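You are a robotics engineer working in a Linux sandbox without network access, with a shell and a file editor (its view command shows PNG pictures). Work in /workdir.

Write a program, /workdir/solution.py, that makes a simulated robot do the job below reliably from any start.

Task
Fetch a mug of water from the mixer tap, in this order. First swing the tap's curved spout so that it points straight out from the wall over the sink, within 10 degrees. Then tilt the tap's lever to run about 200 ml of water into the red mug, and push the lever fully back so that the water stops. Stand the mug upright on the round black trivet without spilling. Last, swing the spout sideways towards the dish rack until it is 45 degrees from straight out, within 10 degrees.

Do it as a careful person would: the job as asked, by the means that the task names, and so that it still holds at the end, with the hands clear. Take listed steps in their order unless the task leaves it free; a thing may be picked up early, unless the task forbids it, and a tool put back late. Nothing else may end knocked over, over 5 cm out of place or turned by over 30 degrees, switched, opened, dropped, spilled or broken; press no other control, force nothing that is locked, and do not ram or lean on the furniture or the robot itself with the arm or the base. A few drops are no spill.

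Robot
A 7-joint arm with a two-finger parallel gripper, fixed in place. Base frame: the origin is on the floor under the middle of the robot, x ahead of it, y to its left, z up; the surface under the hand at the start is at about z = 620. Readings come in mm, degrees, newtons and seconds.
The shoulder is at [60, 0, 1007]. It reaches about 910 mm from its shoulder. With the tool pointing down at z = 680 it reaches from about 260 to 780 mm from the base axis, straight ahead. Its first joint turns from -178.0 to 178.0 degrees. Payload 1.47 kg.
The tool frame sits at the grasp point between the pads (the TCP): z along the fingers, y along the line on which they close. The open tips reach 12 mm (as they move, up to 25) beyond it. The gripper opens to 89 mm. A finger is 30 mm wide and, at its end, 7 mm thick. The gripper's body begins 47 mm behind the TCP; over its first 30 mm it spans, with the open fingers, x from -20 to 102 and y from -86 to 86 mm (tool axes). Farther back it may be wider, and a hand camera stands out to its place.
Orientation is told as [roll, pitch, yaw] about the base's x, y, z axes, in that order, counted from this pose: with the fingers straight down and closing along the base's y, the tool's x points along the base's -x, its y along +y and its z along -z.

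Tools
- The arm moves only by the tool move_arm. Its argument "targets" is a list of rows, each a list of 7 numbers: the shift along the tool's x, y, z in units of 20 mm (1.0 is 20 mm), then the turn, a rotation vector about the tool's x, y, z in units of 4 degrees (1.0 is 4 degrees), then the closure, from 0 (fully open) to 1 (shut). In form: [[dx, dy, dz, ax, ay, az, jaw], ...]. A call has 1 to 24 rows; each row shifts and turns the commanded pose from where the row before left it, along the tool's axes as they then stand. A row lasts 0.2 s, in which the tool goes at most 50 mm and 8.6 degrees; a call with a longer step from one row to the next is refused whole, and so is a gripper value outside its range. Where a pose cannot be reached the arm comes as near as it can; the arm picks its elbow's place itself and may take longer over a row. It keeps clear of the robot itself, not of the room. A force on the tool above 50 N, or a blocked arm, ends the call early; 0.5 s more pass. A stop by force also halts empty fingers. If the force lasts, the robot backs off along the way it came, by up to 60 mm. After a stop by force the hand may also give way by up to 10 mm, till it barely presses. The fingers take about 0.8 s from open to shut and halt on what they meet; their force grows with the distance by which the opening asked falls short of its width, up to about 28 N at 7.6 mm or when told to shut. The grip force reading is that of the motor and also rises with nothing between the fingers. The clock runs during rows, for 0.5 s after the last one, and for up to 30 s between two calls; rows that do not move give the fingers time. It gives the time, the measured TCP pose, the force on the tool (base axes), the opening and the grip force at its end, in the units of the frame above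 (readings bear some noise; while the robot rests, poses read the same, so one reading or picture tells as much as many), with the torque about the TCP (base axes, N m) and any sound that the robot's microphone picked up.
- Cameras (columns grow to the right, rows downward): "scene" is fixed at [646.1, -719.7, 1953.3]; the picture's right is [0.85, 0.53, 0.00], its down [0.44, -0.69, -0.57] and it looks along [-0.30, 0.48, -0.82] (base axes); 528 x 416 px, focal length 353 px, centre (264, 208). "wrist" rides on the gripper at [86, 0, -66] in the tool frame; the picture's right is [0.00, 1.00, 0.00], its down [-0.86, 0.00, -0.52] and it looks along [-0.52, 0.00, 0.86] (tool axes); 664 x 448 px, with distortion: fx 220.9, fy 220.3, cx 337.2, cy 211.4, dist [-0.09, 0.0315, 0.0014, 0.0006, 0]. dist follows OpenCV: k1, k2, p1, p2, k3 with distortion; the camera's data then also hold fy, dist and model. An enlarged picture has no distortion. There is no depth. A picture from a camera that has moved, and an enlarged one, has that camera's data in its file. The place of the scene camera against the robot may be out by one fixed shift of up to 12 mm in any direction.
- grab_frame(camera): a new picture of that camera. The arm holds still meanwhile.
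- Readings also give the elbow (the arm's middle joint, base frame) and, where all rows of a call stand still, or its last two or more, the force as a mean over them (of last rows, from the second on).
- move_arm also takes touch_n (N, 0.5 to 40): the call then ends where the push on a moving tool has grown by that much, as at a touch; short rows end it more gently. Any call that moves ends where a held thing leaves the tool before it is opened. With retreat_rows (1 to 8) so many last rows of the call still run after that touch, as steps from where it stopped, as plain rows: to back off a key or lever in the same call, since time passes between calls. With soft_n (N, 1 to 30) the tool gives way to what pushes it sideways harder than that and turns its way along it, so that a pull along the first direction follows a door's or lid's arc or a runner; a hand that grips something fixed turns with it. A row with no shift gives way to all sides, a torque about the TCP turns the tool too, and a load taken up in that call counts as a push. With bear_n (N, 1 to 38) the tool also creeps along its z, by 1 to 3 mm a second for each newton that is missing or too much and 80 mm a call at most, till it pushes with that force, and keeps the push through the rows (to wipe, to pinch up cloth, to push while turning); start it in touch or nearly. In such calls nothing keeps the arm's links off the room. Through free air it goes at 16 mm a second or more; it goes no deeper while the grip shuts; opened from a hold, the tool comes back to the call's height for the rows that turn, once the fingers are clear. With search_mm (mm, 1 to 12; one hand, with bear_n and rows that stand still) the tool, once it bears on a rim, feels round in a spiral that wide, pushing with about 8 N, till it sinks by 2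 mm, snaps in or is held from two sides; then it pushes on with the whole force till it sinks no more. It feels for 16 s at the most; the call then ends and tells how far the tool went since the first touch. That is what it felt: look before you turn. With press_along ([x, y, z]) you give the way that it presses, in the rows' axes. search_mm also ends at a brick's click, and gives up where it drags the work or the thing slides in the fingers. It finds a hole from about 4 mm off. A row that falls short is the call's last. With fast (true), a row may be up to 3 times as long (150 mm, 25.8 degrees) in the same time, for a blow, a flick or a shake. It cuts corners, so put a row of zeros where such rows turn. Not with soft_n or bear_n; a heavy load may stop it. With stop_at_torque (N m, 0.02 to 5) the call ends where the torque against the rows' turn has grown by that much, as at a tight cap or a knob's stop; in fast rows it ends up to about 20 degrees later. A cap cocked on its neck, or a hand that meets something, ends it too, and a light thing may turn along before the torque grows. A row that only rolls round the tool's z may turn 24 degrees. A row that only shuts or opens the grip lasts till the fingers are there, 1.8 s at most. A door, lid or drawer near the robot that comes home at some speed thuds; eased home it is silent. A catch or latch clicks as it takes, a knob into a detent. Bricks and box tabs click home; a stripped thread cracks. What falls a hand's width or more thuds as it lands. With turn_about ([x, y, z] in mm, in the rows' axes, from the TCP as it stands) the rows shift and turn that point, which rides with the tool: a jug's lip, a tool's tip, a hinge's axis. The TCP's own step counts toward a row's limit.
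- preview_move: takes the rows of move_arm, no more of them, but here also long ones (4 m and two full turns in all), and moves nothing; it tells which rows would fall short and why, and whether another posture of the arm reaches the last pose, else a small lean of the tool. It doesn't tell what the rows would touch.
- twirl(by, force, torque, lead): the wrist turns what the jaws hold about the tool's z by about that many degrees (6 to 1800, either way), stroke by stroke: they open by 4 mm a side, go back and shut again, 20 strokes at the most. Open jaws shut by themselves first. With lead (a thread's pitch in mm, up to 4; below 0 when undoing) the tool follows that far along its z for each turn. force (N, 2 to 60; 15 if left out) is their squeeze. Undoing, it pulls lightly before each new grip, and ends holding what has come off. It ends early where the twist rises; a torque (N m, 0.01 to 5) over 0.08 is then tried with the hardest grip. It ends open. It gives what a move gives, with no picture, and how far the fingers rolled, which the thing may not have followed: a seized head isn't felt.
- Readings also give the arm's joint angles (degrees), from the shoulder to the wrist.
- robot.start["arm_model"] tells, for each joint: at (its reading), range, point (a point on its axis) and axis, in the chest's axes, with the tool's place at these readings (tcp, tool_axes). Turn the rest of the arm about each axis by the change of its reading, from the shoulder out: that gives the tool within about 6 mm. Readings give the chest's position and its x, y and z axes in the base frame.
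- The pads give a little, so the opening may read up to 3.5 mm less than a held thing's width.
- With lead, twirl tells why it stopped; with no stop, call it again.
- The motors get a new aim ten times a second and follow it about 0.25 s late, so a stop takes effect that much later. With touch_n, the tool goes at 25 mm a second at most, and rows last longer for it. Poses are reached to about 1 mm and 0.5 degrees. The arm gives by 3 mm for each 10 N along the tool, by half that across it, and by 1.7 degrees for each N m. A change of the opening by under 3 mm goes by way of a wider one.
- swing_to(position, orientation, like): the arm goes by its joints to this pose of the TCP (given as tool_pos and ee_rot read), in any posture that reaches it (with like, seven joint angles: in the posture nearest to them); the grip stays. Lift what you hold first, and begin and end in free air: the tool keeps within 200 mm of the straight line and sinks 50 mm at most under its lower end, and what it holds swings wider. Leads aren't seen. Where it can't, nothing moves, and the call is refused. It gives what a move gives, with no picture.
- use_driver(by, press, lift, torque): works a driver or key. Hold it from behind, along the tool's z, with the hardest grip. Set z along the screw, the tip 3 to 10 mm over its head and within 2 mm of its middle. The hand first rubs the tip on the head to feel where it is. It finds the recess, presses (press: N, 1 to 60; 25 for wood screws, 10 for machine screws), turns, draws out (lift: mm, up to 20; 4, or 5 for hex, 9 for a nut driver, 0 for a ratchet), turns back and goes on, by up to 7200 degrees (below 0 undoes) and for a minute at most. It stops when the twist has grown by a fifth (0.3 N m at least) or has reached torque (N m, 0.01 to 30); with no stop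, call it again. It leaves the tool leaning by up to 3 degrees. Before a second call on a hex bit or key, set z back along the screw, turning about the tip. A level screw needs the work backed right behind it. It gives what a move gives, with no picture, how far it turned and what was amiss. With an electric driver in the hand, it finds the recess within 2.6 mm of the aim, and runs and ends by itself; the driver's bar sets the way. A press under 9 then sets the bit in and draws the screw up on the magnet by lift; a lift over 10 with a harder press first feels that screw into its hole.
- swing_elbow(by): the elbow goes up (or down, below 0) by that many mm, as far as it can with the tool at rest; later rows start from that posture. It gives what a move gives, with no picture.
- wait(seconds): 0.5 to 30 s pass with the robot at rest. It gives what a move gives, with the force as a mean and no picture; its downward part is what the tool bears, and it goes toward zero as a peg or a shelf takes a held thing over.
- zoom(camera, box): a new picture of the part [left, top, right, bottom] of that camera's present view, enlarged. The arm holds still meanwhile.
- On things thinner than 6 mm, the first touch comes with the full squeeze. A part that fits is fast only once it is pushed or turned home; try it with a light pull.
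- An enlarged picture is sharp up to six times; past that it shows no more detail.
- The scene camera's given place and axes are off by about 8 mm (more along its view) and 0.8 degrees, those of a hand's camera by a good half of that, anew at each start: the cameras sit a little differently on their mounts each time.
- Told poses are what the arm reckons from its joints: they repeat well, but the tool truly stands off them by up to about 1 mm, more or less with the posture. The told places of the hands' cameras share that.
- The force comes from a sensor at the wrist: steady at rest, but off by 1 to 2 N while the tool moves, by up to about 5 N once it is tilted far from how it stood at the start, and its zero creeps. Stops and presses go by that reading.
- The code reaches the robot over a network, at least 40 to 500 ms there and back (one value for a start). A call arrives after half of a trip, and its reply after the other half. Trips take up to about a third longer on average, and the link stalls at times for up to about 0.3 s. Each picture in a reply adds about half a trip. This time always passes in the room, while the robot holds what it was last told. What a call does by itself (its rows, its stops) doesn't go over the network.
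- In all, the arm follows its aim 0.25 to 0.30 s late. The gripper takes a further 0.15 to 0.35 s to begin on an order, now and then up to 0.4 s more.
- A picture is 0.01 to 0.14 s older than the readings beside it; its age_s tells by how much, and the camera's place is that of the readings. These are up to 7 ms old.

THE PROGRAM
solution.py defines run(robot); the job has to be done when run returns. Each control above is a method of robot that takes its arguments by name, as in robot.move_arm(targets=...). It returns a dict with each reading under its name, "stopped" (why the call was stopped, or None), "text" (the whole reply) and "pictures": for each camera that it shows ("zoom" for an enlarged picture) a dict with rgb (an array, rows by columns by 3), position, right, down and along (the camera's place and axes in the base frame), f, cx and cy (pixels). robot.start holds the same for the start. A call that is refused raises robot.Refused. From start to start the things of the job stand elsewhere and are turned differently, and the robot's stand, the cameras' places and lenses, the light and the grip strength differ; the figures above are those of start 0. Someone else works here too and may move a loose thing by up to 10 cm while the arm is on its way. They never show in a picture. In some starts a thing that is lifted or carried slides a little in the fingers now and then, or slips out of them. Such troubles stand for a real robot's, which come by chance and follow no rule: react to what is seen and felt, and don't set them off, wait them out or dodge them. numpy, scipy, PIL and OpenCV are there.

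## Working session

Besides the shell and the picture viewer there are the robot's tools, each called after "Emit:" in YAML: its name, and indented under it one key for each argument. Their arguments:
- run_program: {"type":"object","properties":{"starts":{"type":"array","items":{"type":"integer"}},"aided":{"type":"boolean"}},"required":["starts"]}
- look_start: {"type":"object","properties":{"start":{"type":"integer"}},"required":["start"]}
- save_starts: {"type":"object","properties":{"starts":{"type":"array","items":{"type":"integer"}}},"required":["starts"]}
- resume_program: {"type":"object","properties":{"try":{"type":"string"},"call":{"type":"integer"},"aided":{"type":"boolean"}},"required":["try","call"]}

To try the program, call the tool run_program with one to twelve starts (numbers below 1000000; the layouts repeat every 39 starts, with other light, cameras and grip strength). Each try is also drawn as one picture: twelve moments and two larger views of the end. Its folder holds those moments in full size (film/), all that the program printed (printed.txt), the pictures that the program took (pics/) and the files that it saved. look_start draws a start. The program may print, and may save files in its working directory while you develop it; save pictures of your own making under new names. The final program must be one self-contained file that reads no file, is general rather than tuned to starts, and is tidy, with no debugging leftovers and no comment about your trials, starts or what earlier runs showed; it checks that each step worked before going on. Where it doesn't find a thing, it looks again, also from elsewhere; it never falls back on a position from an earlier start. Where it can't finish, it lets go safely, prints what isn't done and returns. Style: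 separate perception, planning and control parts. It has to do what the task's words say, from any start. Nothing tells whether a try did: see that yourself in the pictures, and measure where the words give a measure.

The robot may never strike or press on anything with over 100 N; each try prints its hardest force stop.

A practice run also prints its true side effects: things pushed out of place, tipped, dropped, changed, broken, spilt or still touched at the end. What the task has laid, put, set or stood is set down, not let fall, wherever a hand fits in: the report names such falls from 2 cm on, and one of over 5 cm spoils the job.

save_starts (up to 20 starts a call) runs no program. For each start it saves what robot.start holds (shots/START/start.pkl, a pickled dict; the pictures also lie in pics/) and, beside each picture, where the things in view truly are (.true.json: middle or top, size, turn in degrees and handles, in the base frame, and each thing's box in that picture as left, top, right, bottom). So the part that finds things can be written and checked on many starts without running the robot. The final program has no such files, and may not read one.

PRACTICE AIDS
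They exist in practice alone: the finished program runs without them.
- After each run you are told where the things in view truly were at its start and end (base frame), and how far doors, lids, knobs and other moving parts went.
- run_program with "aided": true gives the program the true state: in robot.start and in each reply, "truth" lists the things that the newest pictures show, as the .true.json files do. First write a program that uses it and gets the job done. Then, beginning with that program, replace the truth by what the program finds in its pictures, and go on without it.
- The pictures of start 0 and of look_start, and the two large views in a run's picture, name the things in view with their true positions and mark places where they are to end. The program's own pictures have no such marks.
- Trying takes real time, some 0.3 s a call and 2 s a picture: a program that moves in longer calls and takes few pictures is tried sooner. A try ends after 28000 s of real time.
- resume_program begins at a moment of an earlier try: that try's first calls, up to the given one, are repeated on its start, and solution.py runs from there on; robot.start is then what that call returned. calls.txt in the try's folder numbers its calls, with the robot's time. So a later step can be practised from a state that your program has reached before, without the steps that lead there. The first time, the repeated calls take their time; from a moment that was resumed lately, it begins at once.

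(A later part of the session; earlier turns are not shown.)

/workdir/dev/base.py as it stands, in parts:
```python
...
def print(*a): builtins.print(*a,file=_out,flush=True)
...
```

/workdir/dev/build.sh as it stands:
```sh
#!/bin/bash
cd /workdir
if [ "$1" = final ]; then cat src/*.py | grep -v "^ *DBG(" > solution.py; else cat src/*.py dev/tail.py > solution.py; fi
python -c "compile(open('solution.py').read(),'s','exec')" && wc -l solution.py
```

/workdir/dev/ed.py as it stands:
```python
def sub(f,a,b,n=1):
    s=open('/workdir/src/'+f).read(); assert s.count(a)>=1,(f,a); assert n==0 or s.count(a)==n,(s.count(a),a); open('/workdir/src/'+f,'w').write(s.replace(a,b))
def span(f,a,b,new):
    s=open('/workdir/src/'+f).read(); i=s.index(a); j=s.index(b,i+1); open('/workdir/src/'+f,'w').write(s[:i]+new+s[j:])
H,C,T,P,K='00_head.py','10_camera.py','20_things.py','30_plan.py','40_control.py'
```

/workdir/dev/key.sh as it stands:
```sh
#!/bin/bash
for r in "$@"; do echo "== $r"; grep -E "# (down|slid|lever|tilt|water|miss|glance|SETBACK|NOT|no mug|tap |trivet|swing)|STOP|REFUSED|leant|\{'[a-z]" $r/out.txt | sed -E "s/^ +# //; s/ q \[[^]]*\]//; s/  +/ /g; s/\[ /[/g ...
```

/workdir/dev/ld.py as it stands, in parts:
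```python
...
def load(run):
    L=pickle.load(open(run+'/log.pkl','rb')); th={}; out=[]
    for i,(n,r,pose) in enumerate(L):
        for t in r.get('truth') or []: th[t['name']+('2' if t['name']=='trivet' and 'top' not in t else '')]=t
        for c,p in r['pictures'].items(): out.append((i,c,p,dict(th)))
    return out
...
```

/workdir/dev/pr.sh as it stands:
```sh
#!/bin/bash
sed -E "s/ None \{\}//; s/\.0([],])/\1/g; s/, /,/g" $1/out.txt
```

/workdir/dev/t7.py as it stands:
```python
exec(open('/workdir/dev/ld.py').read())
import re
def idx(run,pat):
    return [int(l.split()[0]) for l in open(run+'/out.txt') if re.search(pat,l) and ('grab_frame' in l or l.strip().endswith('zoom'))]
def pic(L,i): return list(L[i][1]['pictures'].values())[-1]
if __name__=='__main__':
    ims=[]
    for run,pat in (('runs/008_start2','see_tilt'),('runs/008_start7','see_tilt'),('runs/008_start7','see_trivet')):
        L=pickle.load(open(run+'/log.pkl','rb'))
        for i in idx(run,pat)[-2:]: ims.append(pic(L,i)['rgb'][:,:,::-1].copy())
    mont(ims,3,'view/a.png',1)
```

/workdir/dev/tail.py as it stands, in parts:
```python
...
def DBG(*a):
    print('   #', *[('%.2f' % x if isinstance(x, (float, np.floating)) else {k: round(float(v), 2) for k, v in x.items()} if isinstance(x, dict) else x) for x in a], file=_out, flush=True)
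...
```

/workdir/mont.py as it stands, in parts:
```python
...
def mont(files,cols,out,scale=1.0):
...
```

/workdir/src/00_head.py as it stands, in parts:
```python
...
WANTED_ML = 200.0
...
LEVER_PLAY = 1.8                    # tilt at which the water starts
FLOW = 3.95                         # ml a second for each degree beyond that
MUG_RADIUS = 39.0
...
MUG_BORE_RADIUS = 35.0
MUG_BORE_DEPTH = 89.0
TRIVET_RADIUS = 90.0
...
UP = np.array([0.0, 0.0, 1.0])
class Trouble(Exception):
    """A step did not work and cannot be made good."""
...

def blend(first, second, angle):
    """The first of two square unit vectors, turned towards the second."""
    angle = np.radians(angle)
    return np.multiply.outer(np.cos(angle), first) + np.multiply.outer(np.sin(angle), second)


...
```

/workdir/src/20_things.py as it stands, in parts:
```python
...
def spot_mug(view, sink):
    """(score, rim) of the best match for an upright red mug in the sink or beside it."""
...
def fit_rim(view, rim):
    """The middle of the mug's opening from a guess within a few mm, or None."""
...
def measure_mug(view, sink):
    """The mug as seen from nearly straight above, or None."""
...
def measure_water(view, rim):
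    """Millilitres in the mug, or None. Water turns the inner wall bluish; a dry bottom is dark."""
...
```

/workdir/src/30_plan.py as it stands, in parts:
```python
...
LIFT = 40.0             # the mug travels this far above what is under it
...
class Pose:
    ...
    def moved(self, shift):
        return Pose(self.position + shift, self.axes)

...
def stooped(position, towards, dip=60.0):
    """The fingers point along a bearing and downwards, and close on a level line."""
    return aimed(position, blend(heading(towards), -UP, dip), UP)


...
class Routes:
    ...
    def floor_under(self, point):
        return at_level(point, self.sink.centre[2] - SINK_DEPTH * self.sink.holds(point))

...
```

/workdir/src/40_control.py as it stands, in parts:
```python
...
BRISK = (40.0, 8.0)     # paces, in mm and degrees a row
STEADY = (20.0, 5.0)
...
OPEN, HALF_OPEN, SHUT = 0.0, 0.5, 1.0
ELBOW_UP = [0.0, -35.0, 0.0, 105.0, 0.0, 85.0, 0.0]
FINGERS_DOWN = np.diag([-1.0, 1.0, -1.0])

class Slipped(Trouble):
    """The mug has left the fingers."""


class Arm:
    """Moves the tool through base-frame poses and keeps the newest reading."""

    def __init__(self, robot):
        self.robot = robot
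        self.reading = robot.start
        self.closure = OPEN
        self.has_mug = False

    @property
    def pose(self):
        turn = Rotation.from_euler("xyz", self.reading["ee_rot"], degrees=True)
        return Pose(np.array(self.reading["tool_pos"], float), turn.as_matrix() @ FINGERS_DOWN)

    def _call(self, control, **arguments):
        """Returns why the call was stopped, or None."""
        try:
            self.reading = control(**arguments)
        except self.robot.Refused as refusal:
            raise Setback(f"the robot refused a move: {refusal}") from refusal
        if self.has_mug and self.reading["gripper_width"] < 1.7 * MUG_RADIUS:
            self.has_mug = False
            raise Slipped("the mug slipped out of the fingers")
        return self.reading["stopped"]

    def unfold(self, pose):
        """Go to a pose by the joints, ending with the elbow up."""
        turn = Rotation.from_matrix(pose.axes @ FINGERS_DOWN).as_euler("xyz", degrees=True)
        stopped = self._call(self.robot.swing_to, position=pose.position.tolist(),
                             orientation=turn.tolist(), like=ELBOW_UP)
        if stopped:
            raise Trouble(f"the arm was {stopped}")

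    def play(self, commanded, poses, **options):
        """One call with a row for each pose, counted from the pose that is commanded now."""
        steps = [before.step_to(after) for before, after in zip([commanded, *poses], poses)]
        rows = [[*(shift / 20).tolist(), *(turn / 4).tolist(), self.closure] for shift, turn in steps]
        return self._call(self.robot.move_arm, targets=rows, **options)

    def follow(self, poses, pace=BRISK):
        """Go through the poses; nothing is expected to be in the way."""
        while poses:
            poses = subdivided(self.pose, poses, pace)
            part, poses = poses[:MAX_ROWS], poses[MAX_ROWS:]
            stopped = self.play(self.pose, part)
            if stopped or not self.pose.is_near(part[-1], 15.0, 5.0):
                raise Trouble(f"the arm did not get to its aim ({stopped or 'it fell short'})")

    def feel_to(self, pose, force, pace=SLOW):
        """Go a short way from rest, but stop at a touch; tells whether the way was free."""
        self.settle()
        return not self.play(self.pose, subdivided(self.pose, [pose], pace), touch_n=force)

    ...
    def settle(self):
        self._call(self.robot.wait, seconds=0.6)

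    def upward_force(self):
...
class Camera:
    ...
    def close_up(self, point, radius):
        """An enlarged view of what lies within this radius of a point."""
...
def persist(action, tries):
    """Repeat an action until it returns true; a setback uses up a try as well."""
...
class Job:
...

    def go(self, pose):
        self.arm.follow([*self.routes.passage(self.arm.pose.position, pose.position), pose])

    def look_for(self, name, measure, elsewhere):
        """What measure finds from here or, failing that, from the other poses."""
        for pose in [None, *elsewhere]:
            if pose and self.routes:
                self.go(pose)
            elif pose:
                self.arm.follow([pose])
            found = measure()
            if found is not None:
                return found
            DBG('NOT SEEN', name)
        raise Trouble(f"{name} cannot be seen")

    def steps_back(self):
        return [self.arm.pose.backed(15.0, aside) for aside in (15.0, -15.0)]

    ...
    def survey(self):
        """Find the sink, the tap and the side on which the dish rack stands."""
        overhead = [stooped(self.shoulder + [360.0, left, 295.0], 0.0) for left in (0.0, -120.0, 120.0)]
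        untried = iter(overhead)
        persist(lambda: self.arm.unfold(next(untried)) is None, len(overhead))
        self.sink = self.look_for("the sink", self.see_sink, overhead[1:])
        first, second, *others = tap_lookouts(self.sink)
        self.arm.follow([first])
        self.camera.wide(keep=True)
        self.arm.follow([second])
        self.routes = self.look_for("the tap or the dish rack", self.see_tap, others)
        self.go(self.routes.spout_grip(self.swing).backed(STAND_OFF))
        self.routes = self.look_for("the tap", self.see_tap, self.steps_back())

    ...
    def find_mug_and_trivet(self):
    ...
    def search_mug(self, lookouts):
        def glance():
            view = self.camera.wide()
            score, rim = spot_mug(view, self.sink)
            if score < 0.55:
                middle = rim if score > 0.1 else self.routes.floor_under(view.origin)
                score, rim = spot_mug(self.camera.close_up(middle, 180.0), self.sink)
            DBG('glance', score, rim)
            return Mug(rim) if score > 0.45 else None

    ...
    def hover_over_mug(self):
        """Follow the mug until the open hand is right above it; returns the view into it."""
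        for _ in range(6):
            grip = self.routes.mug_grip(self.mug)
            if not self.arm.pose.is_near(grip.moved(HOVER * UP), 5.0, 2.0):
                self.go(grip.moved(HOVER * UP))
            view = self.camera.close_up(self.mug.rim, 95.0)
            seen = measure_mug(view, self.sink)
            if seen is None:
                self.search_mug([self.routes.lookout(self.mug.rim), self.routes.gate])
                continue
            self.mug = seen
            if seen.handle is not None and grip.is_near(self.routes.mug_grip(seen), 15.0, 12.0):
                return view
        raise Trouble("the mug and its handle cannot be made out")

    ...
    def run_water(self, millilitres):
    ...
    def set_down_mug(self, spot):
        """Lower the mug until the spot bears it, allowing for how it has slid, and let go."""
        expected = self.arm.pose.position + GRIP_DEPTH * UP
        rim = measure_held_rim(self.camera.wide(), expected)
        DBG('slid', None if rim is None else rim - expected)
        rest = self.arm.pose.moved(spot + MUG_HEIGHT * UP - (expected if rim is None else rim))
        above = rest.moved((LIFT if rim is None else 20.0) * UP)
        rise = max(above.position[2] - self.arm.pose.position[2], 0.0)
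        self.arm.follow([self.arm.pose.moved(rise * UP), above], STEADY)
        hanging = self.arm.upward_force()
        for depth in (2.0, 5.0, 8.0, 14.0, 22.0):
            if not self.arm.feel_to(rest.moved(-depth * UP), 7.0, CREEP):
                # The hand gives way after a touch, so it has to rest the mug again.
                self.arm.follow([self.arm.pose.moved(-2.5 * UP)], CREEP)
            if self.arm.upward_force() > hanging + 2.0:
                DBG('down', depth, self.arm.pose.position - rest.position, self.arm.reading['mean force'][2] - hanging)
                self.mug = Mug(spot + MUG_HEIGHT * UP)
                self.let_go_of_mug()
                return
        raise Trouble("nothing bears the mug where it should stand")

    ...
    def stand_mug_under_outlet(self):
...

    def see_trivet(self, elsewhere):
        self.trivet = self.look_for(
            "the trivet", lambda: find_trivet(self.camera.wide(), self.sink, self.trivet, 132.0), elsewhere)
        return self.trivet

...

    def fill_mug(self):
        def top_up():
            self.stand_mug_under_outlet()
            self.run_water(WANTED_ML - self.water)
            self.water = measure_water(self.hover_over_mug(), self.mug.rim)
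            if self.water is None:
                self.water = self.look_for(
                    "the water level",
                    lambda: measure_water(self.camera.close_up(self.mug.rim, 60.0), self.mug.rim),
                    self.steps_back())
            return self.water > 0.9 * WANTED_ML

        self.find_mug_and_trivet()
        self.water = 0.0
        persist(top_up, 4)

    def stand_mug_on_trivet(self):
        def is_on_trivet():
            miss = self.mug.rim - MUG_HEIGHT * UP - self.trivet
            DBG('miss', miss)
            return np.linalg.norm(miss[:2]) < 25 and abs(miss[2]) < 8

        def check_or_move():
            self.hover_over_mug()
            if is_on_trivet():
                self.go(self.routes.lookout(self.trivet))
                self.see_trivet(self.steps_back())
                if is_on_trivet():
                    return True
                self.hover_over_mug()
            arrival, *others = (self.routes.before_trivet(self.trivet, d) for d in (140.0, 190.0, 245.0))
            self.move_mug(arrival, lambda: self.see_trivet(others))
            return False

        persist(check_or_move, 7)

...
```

```bash
cd /workdir && dev/key.sh runs/009_start{0,2,8,9,10,11}; dev/pr.sh runs/009_start0 | grep -E "pick_up_mug/feel_to/settle|set_down_mug/(wide|upward_force)/settle|close_up/settle|see_trivet.*settle" | cut -c1-140
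```

```text
== runs/009_start0
tap [725.5 175.4 846.8 -40. ] 0.91;tap [725.7 175.1 846.1 -40. ] 0.79;swing 0.69 -39.00 [-40.] 0.78;swing 0.65 0.00 [-0.4] 0.74;trivet 0.89 [287.7 -623.8 862.2] [289.9 -630.9] 0.89;glance 0.50 [250.1 -477.5 939.2];slid [0.7 -0.8 -0.6];50 move_mug/set_down_mug/feel_to 9 90.8 [506.2, 178.0, 689.5] F [0.0, 0.0, -2.8] w 77.1 STOP row 9: changed by as much as was aske {};down 2.00 [1.3 0.5 1.4] 6.20;tilt 0.98 [0.9 8.5] 1.00;lever -0.08 11.93 12.66 14 2.10;tilt 1.00 [1.2 8.5] 0.93;water 39.50 1.38 0.87;miss [217.4 808.1 -242.2];trivet 0.85 [287.9 -622.9 862.2] [289.7 -632. ] 0.78;slid [-0.3 -1.4 -1. ];down 2.00 [0.3 -1. 1.2] 7.29;miss [0.3 -0.7 2.1];trivet 0.92 [287.7 -634. 862.2] [290.1 -631. ] 0.97;miss [-0.1 -1.7 2.1];swing 0.67 0.00 [-0.2] 0.74;swing 0.81 45.00 [44.7] 0.70;
== runs/009_start2
tap [725.3 76.3 845.3 -40.3] 0.93;tap [726. 75.4 846.8 -40.1] 0.81;swing 0.68 -39.00 [-40.1] 0.78;swing 0.66 0.00 [-0.] 0.76;trivet 0.84 [289.8 -722.7 863.4] [290.7 -730. ] 0.92;glance 0.76 [248. -573.3 958.4];slid [-0.2 -1.6 -1. ];50 move_mug/set_down_mug/feel_to 9 81.5 [506.1, 78.1, 689.6] F [-0.2, 0.1, -2.9] w 77.6 STOP row 9: changed by as much as was aske {};down 2.00 [0.3 0.6 0.1] 6.20;tilt 0.97 [0.8 8.6] 1.00;lever 0.30 11.93 13.10 17 1.20;tilt 0.96 [1. 8.7] 1.00;water 40.00 1.32 0.87;miss [215.6 806.4 -242.9];trivet 0.79 [288.7 -722. 863.4] [290.7 -730.9] 0.81;slid [0.3 -1. -0.9];94 move_mug/set_down_mug/feel_to 9 160.0 [289.9, -729.9, 937.6] F [-0.2, 0.3, -0.9] w 77.1 STOP row 9: changed by as much as was aske {};down 2.00 [-0.6 0.3 4.4] 5.86;miss [-0.3 0.4 1. ];trivet 0.90 [293.7 -732.9 863.4] [291.2 -731. ] 0.94;miss [-0.8 0.6 1. ];swing 0.63 0.00 [-0.] 0.74;swing 0.78 45.00 [45.] 0.76;
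== runs/009_start8
tap [723.9 75.5 843.2 -40. ] 0.92;tap [724.3 75. 843.9 -40. ] 0.80;swing 0.67 -39.00 [-40.1] 0.76;swing 0.64 0.00 [0.1] 0.72;trivet 0.72 [286.4 -721.3 862.1] [287.6 -729.4] 0.83;glance 1.00 [278.2 -589.7 939.1];slid [-0.1 -0.2 -0.7];down 2.00 [1. 0.1 -0. ] 5.24;tilt 0.92 [0.5 8.6] 1.00;lever -0.50 11.93 12.15 19 1.20;tilt 0.89 [0.6 8.6] 0.93;water 39.00 1.32 0.86;miss [217.2 804.1 -243.9];trivet 0.82 [290.6 -721.4 862.1] [288. -730.] 0.72;slid [-0.6 -1.4 -0.5];down 2.00 [0. -0.6 -0.2] 2.07;miss [0.1 0.4 -0. ];trivet 0.91 [291. -727. 862.1] [287.8 -730.3] 0.94;miss [0.3 0.7 -0. ];swing 0.63 -1.50 [0.3] 0.70;swing 0.71 45.00 [45.1] 0.72;
== runs/009_start9
tap [723.6 124.6 846. -40.2] 0.94;tap [723.9 124.4 845.9 -40. ] 0.79;swing 0.69 -39.00 [-40.1] 0.80;swing 0.77 0.00 [-0.] 0.80;trivet 0.75 [283.7 -676.6 864. ] [287.3 -679.5] 0.83;glance 1.00 [277.4 -539.3 941. ];slid [-0.4 -0.1 -0.1];47 move_mug/set_down_mug/feel_to 9 91.0 [504.6, 125.2, 690.3] F [0.1, -0.4, -2.6] w 78.0 STOP row 9: changed by as much as was aske {};down 2.00 [0.9 0.2 1. ] 6.45;tilt 0.97 [0.8 8.7] 0.96;lever -0.97 11.93 12.18 18 1.40;tilt 0.87 [0.6 8.7] 0.96;water 39.50 1.47 0.87;miss [217. 804.4 -243.1];trivet 0.82 [285.3 -676.5 864. ] [287.4 -680.4] 0.76;slid [-1.3 -0.9 0.1];down 2.00 [-0.8 -1.4 0.8] 5.74;miss [-0.8 -1.2 0.8];trivet 0.94 [285.4 -677.4 864. ] [287.7 -680.2] 0.97;miss [-1.1 -1.4 0.8];swing 0.71 0.00 [-0.] 0.72;swing 0.72 43.50 [44.6] 0.72;
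== runs/009_start10
tap [774.4 77.8 847.5 -40.1] 0.90;tap [774.6 77.6 847.1 -40.1] 0.78;swing 0.76 -39.00 [-40.1] 0.80;swing 0.69 1.50 [-0.1] 0.78;trivet 0.74 [340.7 -721.5 864.3] [340.6 -729.3] 0.81;glance 1.00 [329.6 -589.1 941.3];slid [0.5 1.5 -0. ];47 move_mug/set_down_mug/feel_to 9 88.3 [554.6, 76.5, 690.9] F [0.1, 0.5, -2.5] w 77.2 STOP row 9: changed by as much as was aske {};down 2.00 [1.1 0.1 1.1] 6.79;tilt 1.00 [0.9 8.7] 1.00;lever -0.11 11.93 12.70 17 1.40;tilt 1.00 [0.7 8.6] 1.00;water 41.00 1.56 0.87;miss [214.5 807.3 -242.7];trivet 0.82 [338.6 -721.3 864.3] [340.2 -729.7] 0.78;slid [-1. 1.5 -18.1];91 move_mug/set_down_mug/feel_to 9 174.0 [340.9, -731.1, 964.0] F [0.2, -1.0, -2.2] w 77.5 STOP row 7: changed by as much as was aske {};down 2.00 [-0.3 0.1 12.4] 6.65;miss [0.2 -1.4 1.3];trivet 0.91 [338.2 -731.7 864.3] [340.5 -730.2] 0.97;miss [-0.1 -0.9 1.3];swing 0.70 0.00 [-0.] 0.74;swing 0.72 46.50 [44.5] 0.68;
== runs/009_start11
tap [823.6 126.3 845.2 -40.4] 0.89;tap [823.6 126.7 845.6 -40.2] 0.77;swing 0.70 -39.00 [-40.2] 0.78;swing 0.58 1.50 [0.2] 0.72;trivet 0.78 [389.1 -673.6 862.6] [389.9 -679.5] 0.78;glance 0.75 [379.2 -538.8 939.6];slid [-0.6 0.8 -11.9];47 move_mug/set_down_mug/feel_to 9 77.4 [604.6, 124.3, 701.6] F [-1.0, 1.3, -2.0] w 77.2 STOP row 9: changed by as much as was aske {};down 2.00 [1. -0.2 1.9] 6.01;tilt 1.00 [0.3 8.5] 1.00;lever -0.90 11.93 11.90 16 2.10;tilt 0.95 [0.2 8.5] 1.00;water 41.00 1.29 0.88;miss [213.6 802.8 -242.4];trivet 0.92 [387.9 -671.5 862.6] [389.7 -680.6] 0.78;slid [-0.6 -0.1 -0.1];down 2.00 [0.9 -0.3 1.5] 6.67;miss [0.6 -0.2 1.6];trivet 0.92 [392.7 -677.6 862.6] [390. -680.2] 0.94;miss [0.3 -0.6 1.6];swing 0.70 0.00 [0.1] 0.74;swing 0.84 45.00 [44.9] 0.68;
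29 look_for/glance/close_up/settle 0 52.0 [207.7,-363.9,1239.1] F [0.09,-0.25,0.08] w 88.7 q [-34,-38,-19,114,-20,73,16]
32 check_or_move/hover_over_mug/close_up/settle 0 55.9 [248.9,-477.1,1009.3] F [0.13,-0.49,-0.02] w 88.7 q [-29,-14,-38,134,-16,29,9]
35 check_or_move/hover_over_mug/close_up/settle 0 59.6 [253.4,-478.4,1010.3] F [0.08,-0.21,-0.09] w 88.7 q [-1,-18,-70,125,8,41,-54]
38 move_mug/pick_up_mug/feel_to/settle 0 62.7 [253.7,-478.6,965.3] F [0.24,-0.34,-0.19] w 88.7 q [8,-15,-79,128,13,35,-59]
45 move_mug/set_down_mug/wide/settle 0 83.6 [506.1,176.9,727.3] F [-0.13,-0.24,-3.11] w 77.1 q [55,32,-39,131,93,40,-130]
48 move_mug/set_down_mug/upward_force/settle 0 86.6 [505,177.3,708.4] F [0.03,0,-3.04] w 77.1 q [53,35,-37,130,96,41,-133]
52 move_mug/set_down_mug/upward_force/settle 0 93.0 [506.5,178,689.4] F [0.36,0.49,3.16] w 77.1 q [52,39,-35,128,99,42,-135]
55 check_or_move/hover_over_mug/close_up/settle 0 98.3 [505.5,177.9,782.5] F [-0.06,-0.01,-0.06] w 88.7 q [57,21,-41,134,80,37,-120]
75 top_up/hover_over_mug/close_up/settle 0 138.8 [506.3,177.4,784.9] F [-0.13,-0.03,0.08] w 88.7 q [62,23,-47,133,81,40,-120]
77 check_or_move/hover_over_mug/close_up/settle 0 140.5 [506.3,177.3,784.9] F [-0.1,-0.03,0.07] w 88.7 q [62,23,-47,133,81,40,-120]
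80 move_mug/pick_up_mug/feel_to/settle 0 143.6 [506.5,177.4,738.8] F [-0.04,-0.09,-0.09] w 88.7 q [57,31,-42,131,90,42,-128]
89 move_mug/set_down_mug/wide/settle 0 167.0 [290.9,-490.9,954.2] F [0.25,-0.32,-4.48] w 77.1 q [-26,-2,-38,133,-11,18,14]
92 move_mug/set_down_mug/upward_force/settle 0 171.1 [289.8,-630.5,951.6] F [0.3,-0.53,-4.49] w 77.1 q [-43,24,-29,103,24,27,-16]
95 move_mug/set_down_mug/upward_force/settle 0 176.3 [290.3,-631.6,933.5] F [1.12,-2.19,2.8] w 77.1 q [-44,26,-28,103,25,24,-18]
98 check_or_move/hover_over_mug/close_up/settle 0 181.9 [290.2,-630.9,1026.1] F [0.3,-0.69,-0.05] w 88.7 q [-42,20,-33,96,18,37,-12]
```

```bash
cd /workdir && cat > dev/wt.py <<'E'
import re,sys,numpy as np
for run in sys.argv[1:]:
    L=open(run+'/out.txt').read().split('\n'); seq=[]; w=None
    for l in L:
        m=re.match(r"(\d+) (\S+) (\d+) ([\d.]+) \[.*?\] F \[(.*?)\] w ([\d.]+)",l)
        if '# water' in l: w=3.848*(89-float(l.split()[2]))
        if m and m[3]=='0': seq.append((m[2],float(m[5].split(',')[2]),float(m[6])))
    out=[]
    for i,(n,f,wd) in enumerate(seq):
        if 70<wd<82 and not 70<seq[i-1][2]<82:
            j=i
            while j<len(seq) and 70<seq[j][2]<82: j+=1
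            held=[s[1] for s in seq[i:j-1] if s[1]<seq[i][1]+1]; z0=[s[1] for s in seq[i-2:i]]; z1=[s[1] for s in seq[j:j+1]]
            out.append('held %.2f zero %.2f/%.2f => %.2f'%(np.mean(held),np.mean(z0),np.mean(z1),np.mean(z1)-np.mean(held)))
    print(run[5:],*out,'vision %.0f'%w,sep=' | ')
E
python dev/wt.py runs/009_start{0,2,8,9,10,11}; dev/pr.sh runs/009_start0 | sed -n '/^80 /,/^89 /p' | cut -c1-150;  dev/pr.sh runs/006_start0 | grep -E " wait " | cut -c1-200 | sed -E 's/el \[[^]]*\]//; s/q \[[^]]*\]//'
python - <<'E'
exec(open('/workdir/dev/t7.py').read().split("if __name__")[0])
ims=[]
for run in ('runs/009_start0','runs/009_start10'):
    L=pickle.load(open(run+'/log.pkl','rb'))
    for i in idx(run,'hover_over')[-2:]+idx(run,'set_down')[-1:]: ims.append(cv2.resize(pic(L,i)['rgb'][:,:,::-1],None,fx=448/pic(L,i)['rgb'].shape[0],fy=448/pic(L,i)['rgb'].shape[0]))
mont(ims,3,'view/a.png',.9)
E
```

```text
009_start0 | held -3.06 zero -0.14/-0.06 => 3.00 | held -4.50 zero -0.01/-0.05 => 4.45 | vision 190
009_start2 | held -2.78 zero 0.46/0.07 => 2.85 | held -3.98 zero 0.04/0.69 => 4.67 | vision 189
009_start8 | held -3.37 zero 0.69/-0.58 => 2.79 | held -3.88 zero -0.28/0.87 => 4.75 | vision 192
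009_start9 | held -2.94 zero 0.09/0.07 => 3.01 | held -4.60 zero 0.29/0.09 => 4.69 | vision 190
009_start10 | held -3.12 zero -0.09/-0.24 => 2.88 | held -4.79 zero -0.09/-0.13 => 4.66 | vision 185
009_start11 | held -3.09 zero -0.39/-0.17 => 2.92 | held -5.18 zero -0.09/-0.28 => 4.90 | vision 185
80 move_mug/pick_up_mug/feel_to/settle 0 143.6 [506.5,177.4,738.8] F [-0.04,-0.09,-0.09] w 88.7 q [57,31,-42,131,90,42,-128]
81 move_mug/pick_up_mug/feel_to 5 146.3 [507.3,177.4,688.9] F [-0.1,0,-0.1] w 88.7 q [55,40,-38,128,100,43,-134]
82 move_mug/pick_up_mug/grip 3 148.3 [507.2,177.1,689.3] F [-0.08,-0.06,0.3] w 77.1 q [55,40,-38,128,100,43,-134]
83 move_mug/pick_up_mug/follow 4 149.8 [506.9,176.9,728.6] F [-0.1,-0.2,-4.7] w 77.1 q [57,33,-41,131,93,41,-129]
84 check_or_move/move_mug/follow 24 155.4 [389.4,-15.6,952.6] F [-0.1,-0.2,-4.8] w 77.1 q [26,-40,-44,151,4,54,-83]
85 check_or_move/move_mug/follow 24 160.9 [309,-373.5,952.9] F [0.1,-0.5,-4.8] w 77.1 q [-7,-26,-55,144,2,31,-50]
86 check_or_move/move_mug/follow 12 164.0 [291.1,-491,954.1] F [0.4,-0.4,-4.5] w 77.1 q [-26,-1,-38,133,-11,18,14]
87 look_for/wide/settle 0 165.3 [290.9,-490.9,954.2] F [0.3,-0.35,-4.48] w 77.1 q [-26,-2,-38,133,-11,18,14]
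88 see_trivet/look_for/wide grab_frame
   # trivet 0.85 [ 287.9 -622.9  862.2] [ 289.7 -632. ] 0.78
89 move_mug/set_down_mug/wide/settle 0 167.0 [290.9,-490.9,954.2] F [0.25,-0.32,-4.48] w 77.1 q [-26,-2,-38,133,-11,18,14]sed: can't read runs/006_start0/out.txt: No such file or directory
```

View /workdir/view/a.png

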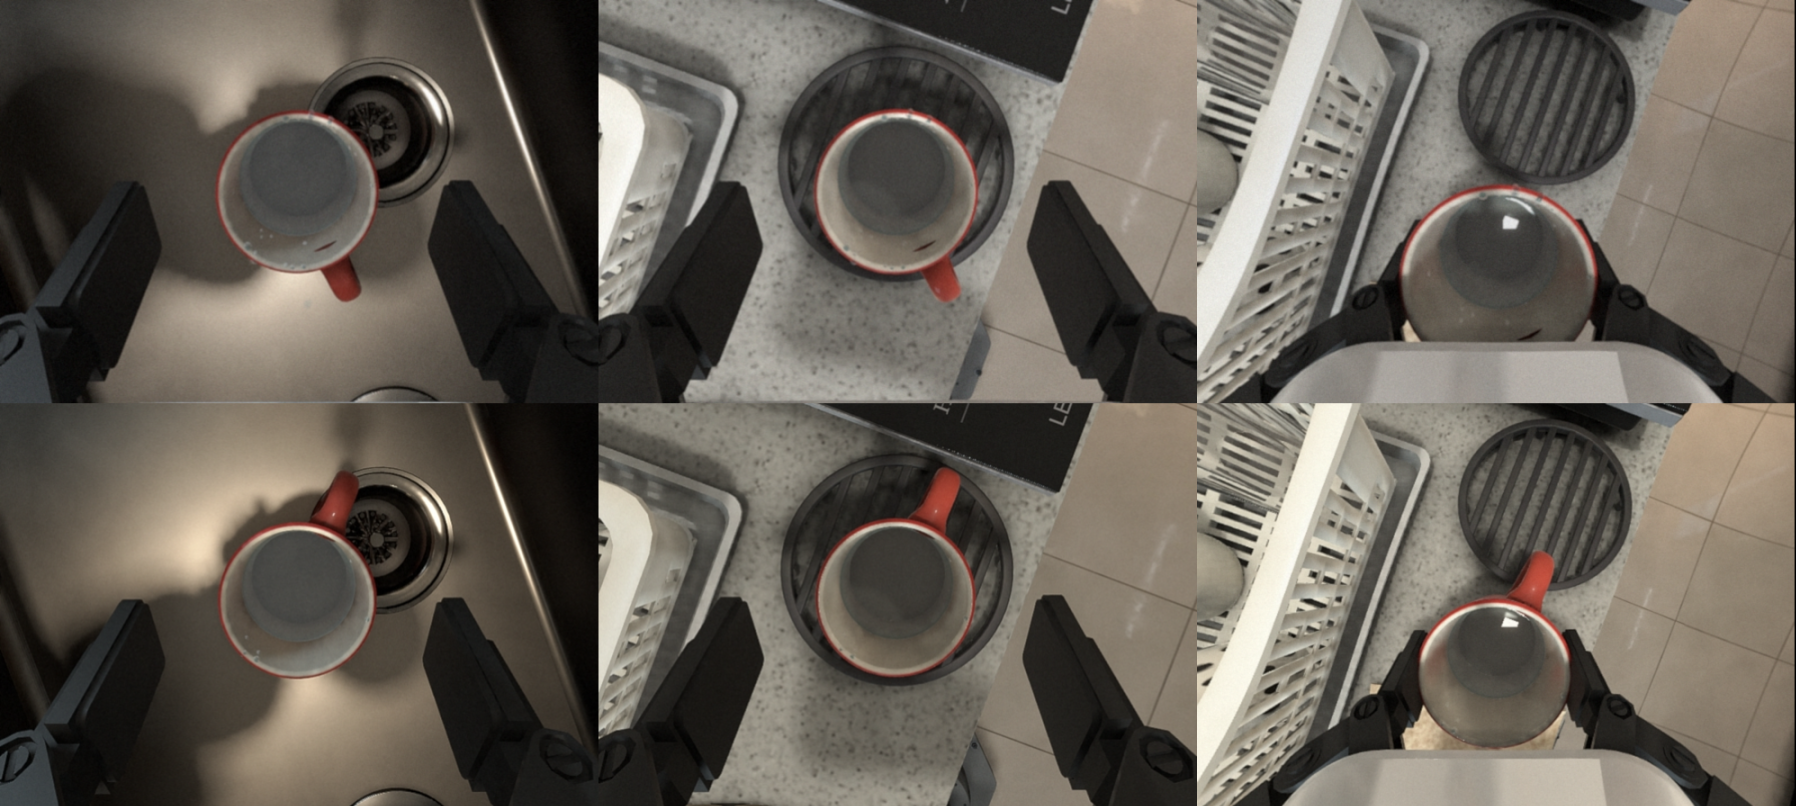

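```bash
cd /workdir && python - <<'E'
exec(open('/workdir/dev/ed.py').read())
sub(H,"FLOW = 3.95 ","FLOW = 3.65 "); sub(H,"MUG_BORE_DEPTH = 89.0","MUG_BORE_DEPTH = 88.0")
span(K,"class Arm:","    def play(",'''class Arm:
    """Moves the tool through base-frame poses and keeps the newest reading."""

    def __init__(self, robot):
        self.robot = robot
        self.reading = robot.start
        self.closure = OPEN
        self.has_mug = False
        self.at_rest = False

    @property
    def pose(self):
        turn = Rotation.from_euler("xyz", self.reading["ee_rot"], degrees=True)
        return Pose(np.array(self.reading["tool_pos"], float), turn.as_matrix() @ FINGERS_DOWN)

    def _call(self, control, **arguments):
        """Returns why the call was stopped, or None."""
        try:
            self.reading = control(**arguments)
        except self.robot.Refused as refusal:
            raise Refusal(f"the robot refused a move ({refusal})") from refusal
        self.at_rest = False
        stopped = self.reading["stopped"]
        if self.has_mug and (self.reading["gripper_width"] < 1.7 * MUG_RADIUS
                             or "left the tool" in (stopped or "")):
            self.has_mug = False
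            raise Slipped("the mug slipped out of the fingers")
        return stopped

    def unfold(self, poses):
        """Go by the joints to the first of these poses that can be reached, with the elbow up."""
        for pose in poses:
            turn = Rotation.from_matrix(pose.axes @ FINGERS_DOWN).as_euler("xyz", degrees=True)
            try:
                stopped = self._call(self.robot.swing_to, position=pose.position.tolist(),
                                     orientation=turn.tolist(), like=ELBOW_UP)
            except Refusal:
                continue
            if not stopped:
                return
            break
        raise Trouble("the arm cannot swing out over the worktop")

''')
sub(K,'''class Slipped(Trouble):''','''class Refusal(Trouble):
    """The robot did not take a call, and nothing moved."""


class Slipped(Trouble):''')
sub(K,'''        self._call(self.robot.wait, seconds=0.6)
''','''        if not self.at_rest:
            self._call(self.robot.wait, seconds=0.6)
            self.at_rest = True
''')
span(K,"    def go(self","            found = measure()",'''    def go(self, pose):
        passage = self.routes.passage(self.arm.pose.position, pose.position) if self.routes else []
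        self.arm.follow([*passage, pose], STEADY if self.arm.has_mug else BRISK)

    def look_for(self, name, measure, elsewhere):
        """What measure finds from here or, failing that, from the other poses."""
        for pose in [None, *elsewhere]:
            if pose:
                self.go(pose)
''')
span(K,"        overhead = [","        first, second",'''        overhead = [stooped(self.shoulder + [ahead, left, 295.0], 0.0)
                    for ahead, left in ((360, 0), (360, -120), (360, 120), (380, -220))]
        self.arm.unfold(overhead)
        self.sink = self.look_for("the sink", self.see_sink, overhead[1:])
''')
span(K,"            if score < 0.55:","            DBG('glance'",'''            if score < 0.55:
                region = (rim, 120.0) if score > 0.1 else (self.routes.floor_under(view.origin), 200.0)
                score, rim = spot_mug(self.camera.close_up(*region), self.sink)
''')
sub(K,"rest.moved((LIFT if rim is None else 20.0) * UP)","rest.moved((LIFT if rim is None else 25.0) * UP)")
span(K,"    def fill_mug","    def stand_mug_on_trivet",'''    def fill_mug(self):
        def check_or_pour():
            self.hover_over_mug()
            self.water = self.look_for("the water level", self.see_water, self.steps_back())
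            if self.water > 0.88 * WANTED_ML:
                return True
            self.stand_mug_under_outlet()
            self.run_water(WANTED_ML - self.water)
            return False

        self.find_mug_and_trivet()
        persist(check_or_pour, 5)
        if self.water > 1.2 * WANTED_ML:
            print("Not as asked: too much water ran into the mug.")

''')
sub(K,'''    def see_trivet(self''','''    def see_water(self):
        view = self.camera.close_up(self.mug.rim, 70.0)
        rim = fit_rim(view, self.mug.rim)
        return None if rim is None else measure_water(view, rim)

    def see_trivet(self''')
sub(K,'''is right above it; returns the view into it."""''','''is right above it."""''')
sub(K,'''            view = self.camera.close_up(self.mug.rim, 95.0)
            seen = measure_mug(view, self.sink)
''','''            seen = measure_mug(self.camera.close_up(self.mug.rim, 95.0), self.sink)
''')
sub(K,"                return view\n","                return\n")
E
sed -i 's/3.848\*(89-/3.848*(88-/' dev/wt.py
cat > dev/key.sh <<'E'
#!/bin/bash
for r in "$@"; do echo -n "== ${r#runs/}: "; grep -E "# (down|slid|tilt|water|glance|SETBACK|NOT|no mug)|STOP|REFUSED|leant|\{'[a-z]" $r/out.txt | grep -v "set_down_mug/feel_to.*changed by" | sed -E "s/^ +# //; s/ q \[[^]]*\]//; s/  +/ /g; s/\[ /[/g; s/stopped in //; s/the force on the tool //; s/^tilt [0-9.]+ \[([-0-9.]+).*/tilt \1/" | cut -c1-170 | tr '\n' ';'; echo; done
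E
dev/build.sh
```

```text
1256 solution.py
```

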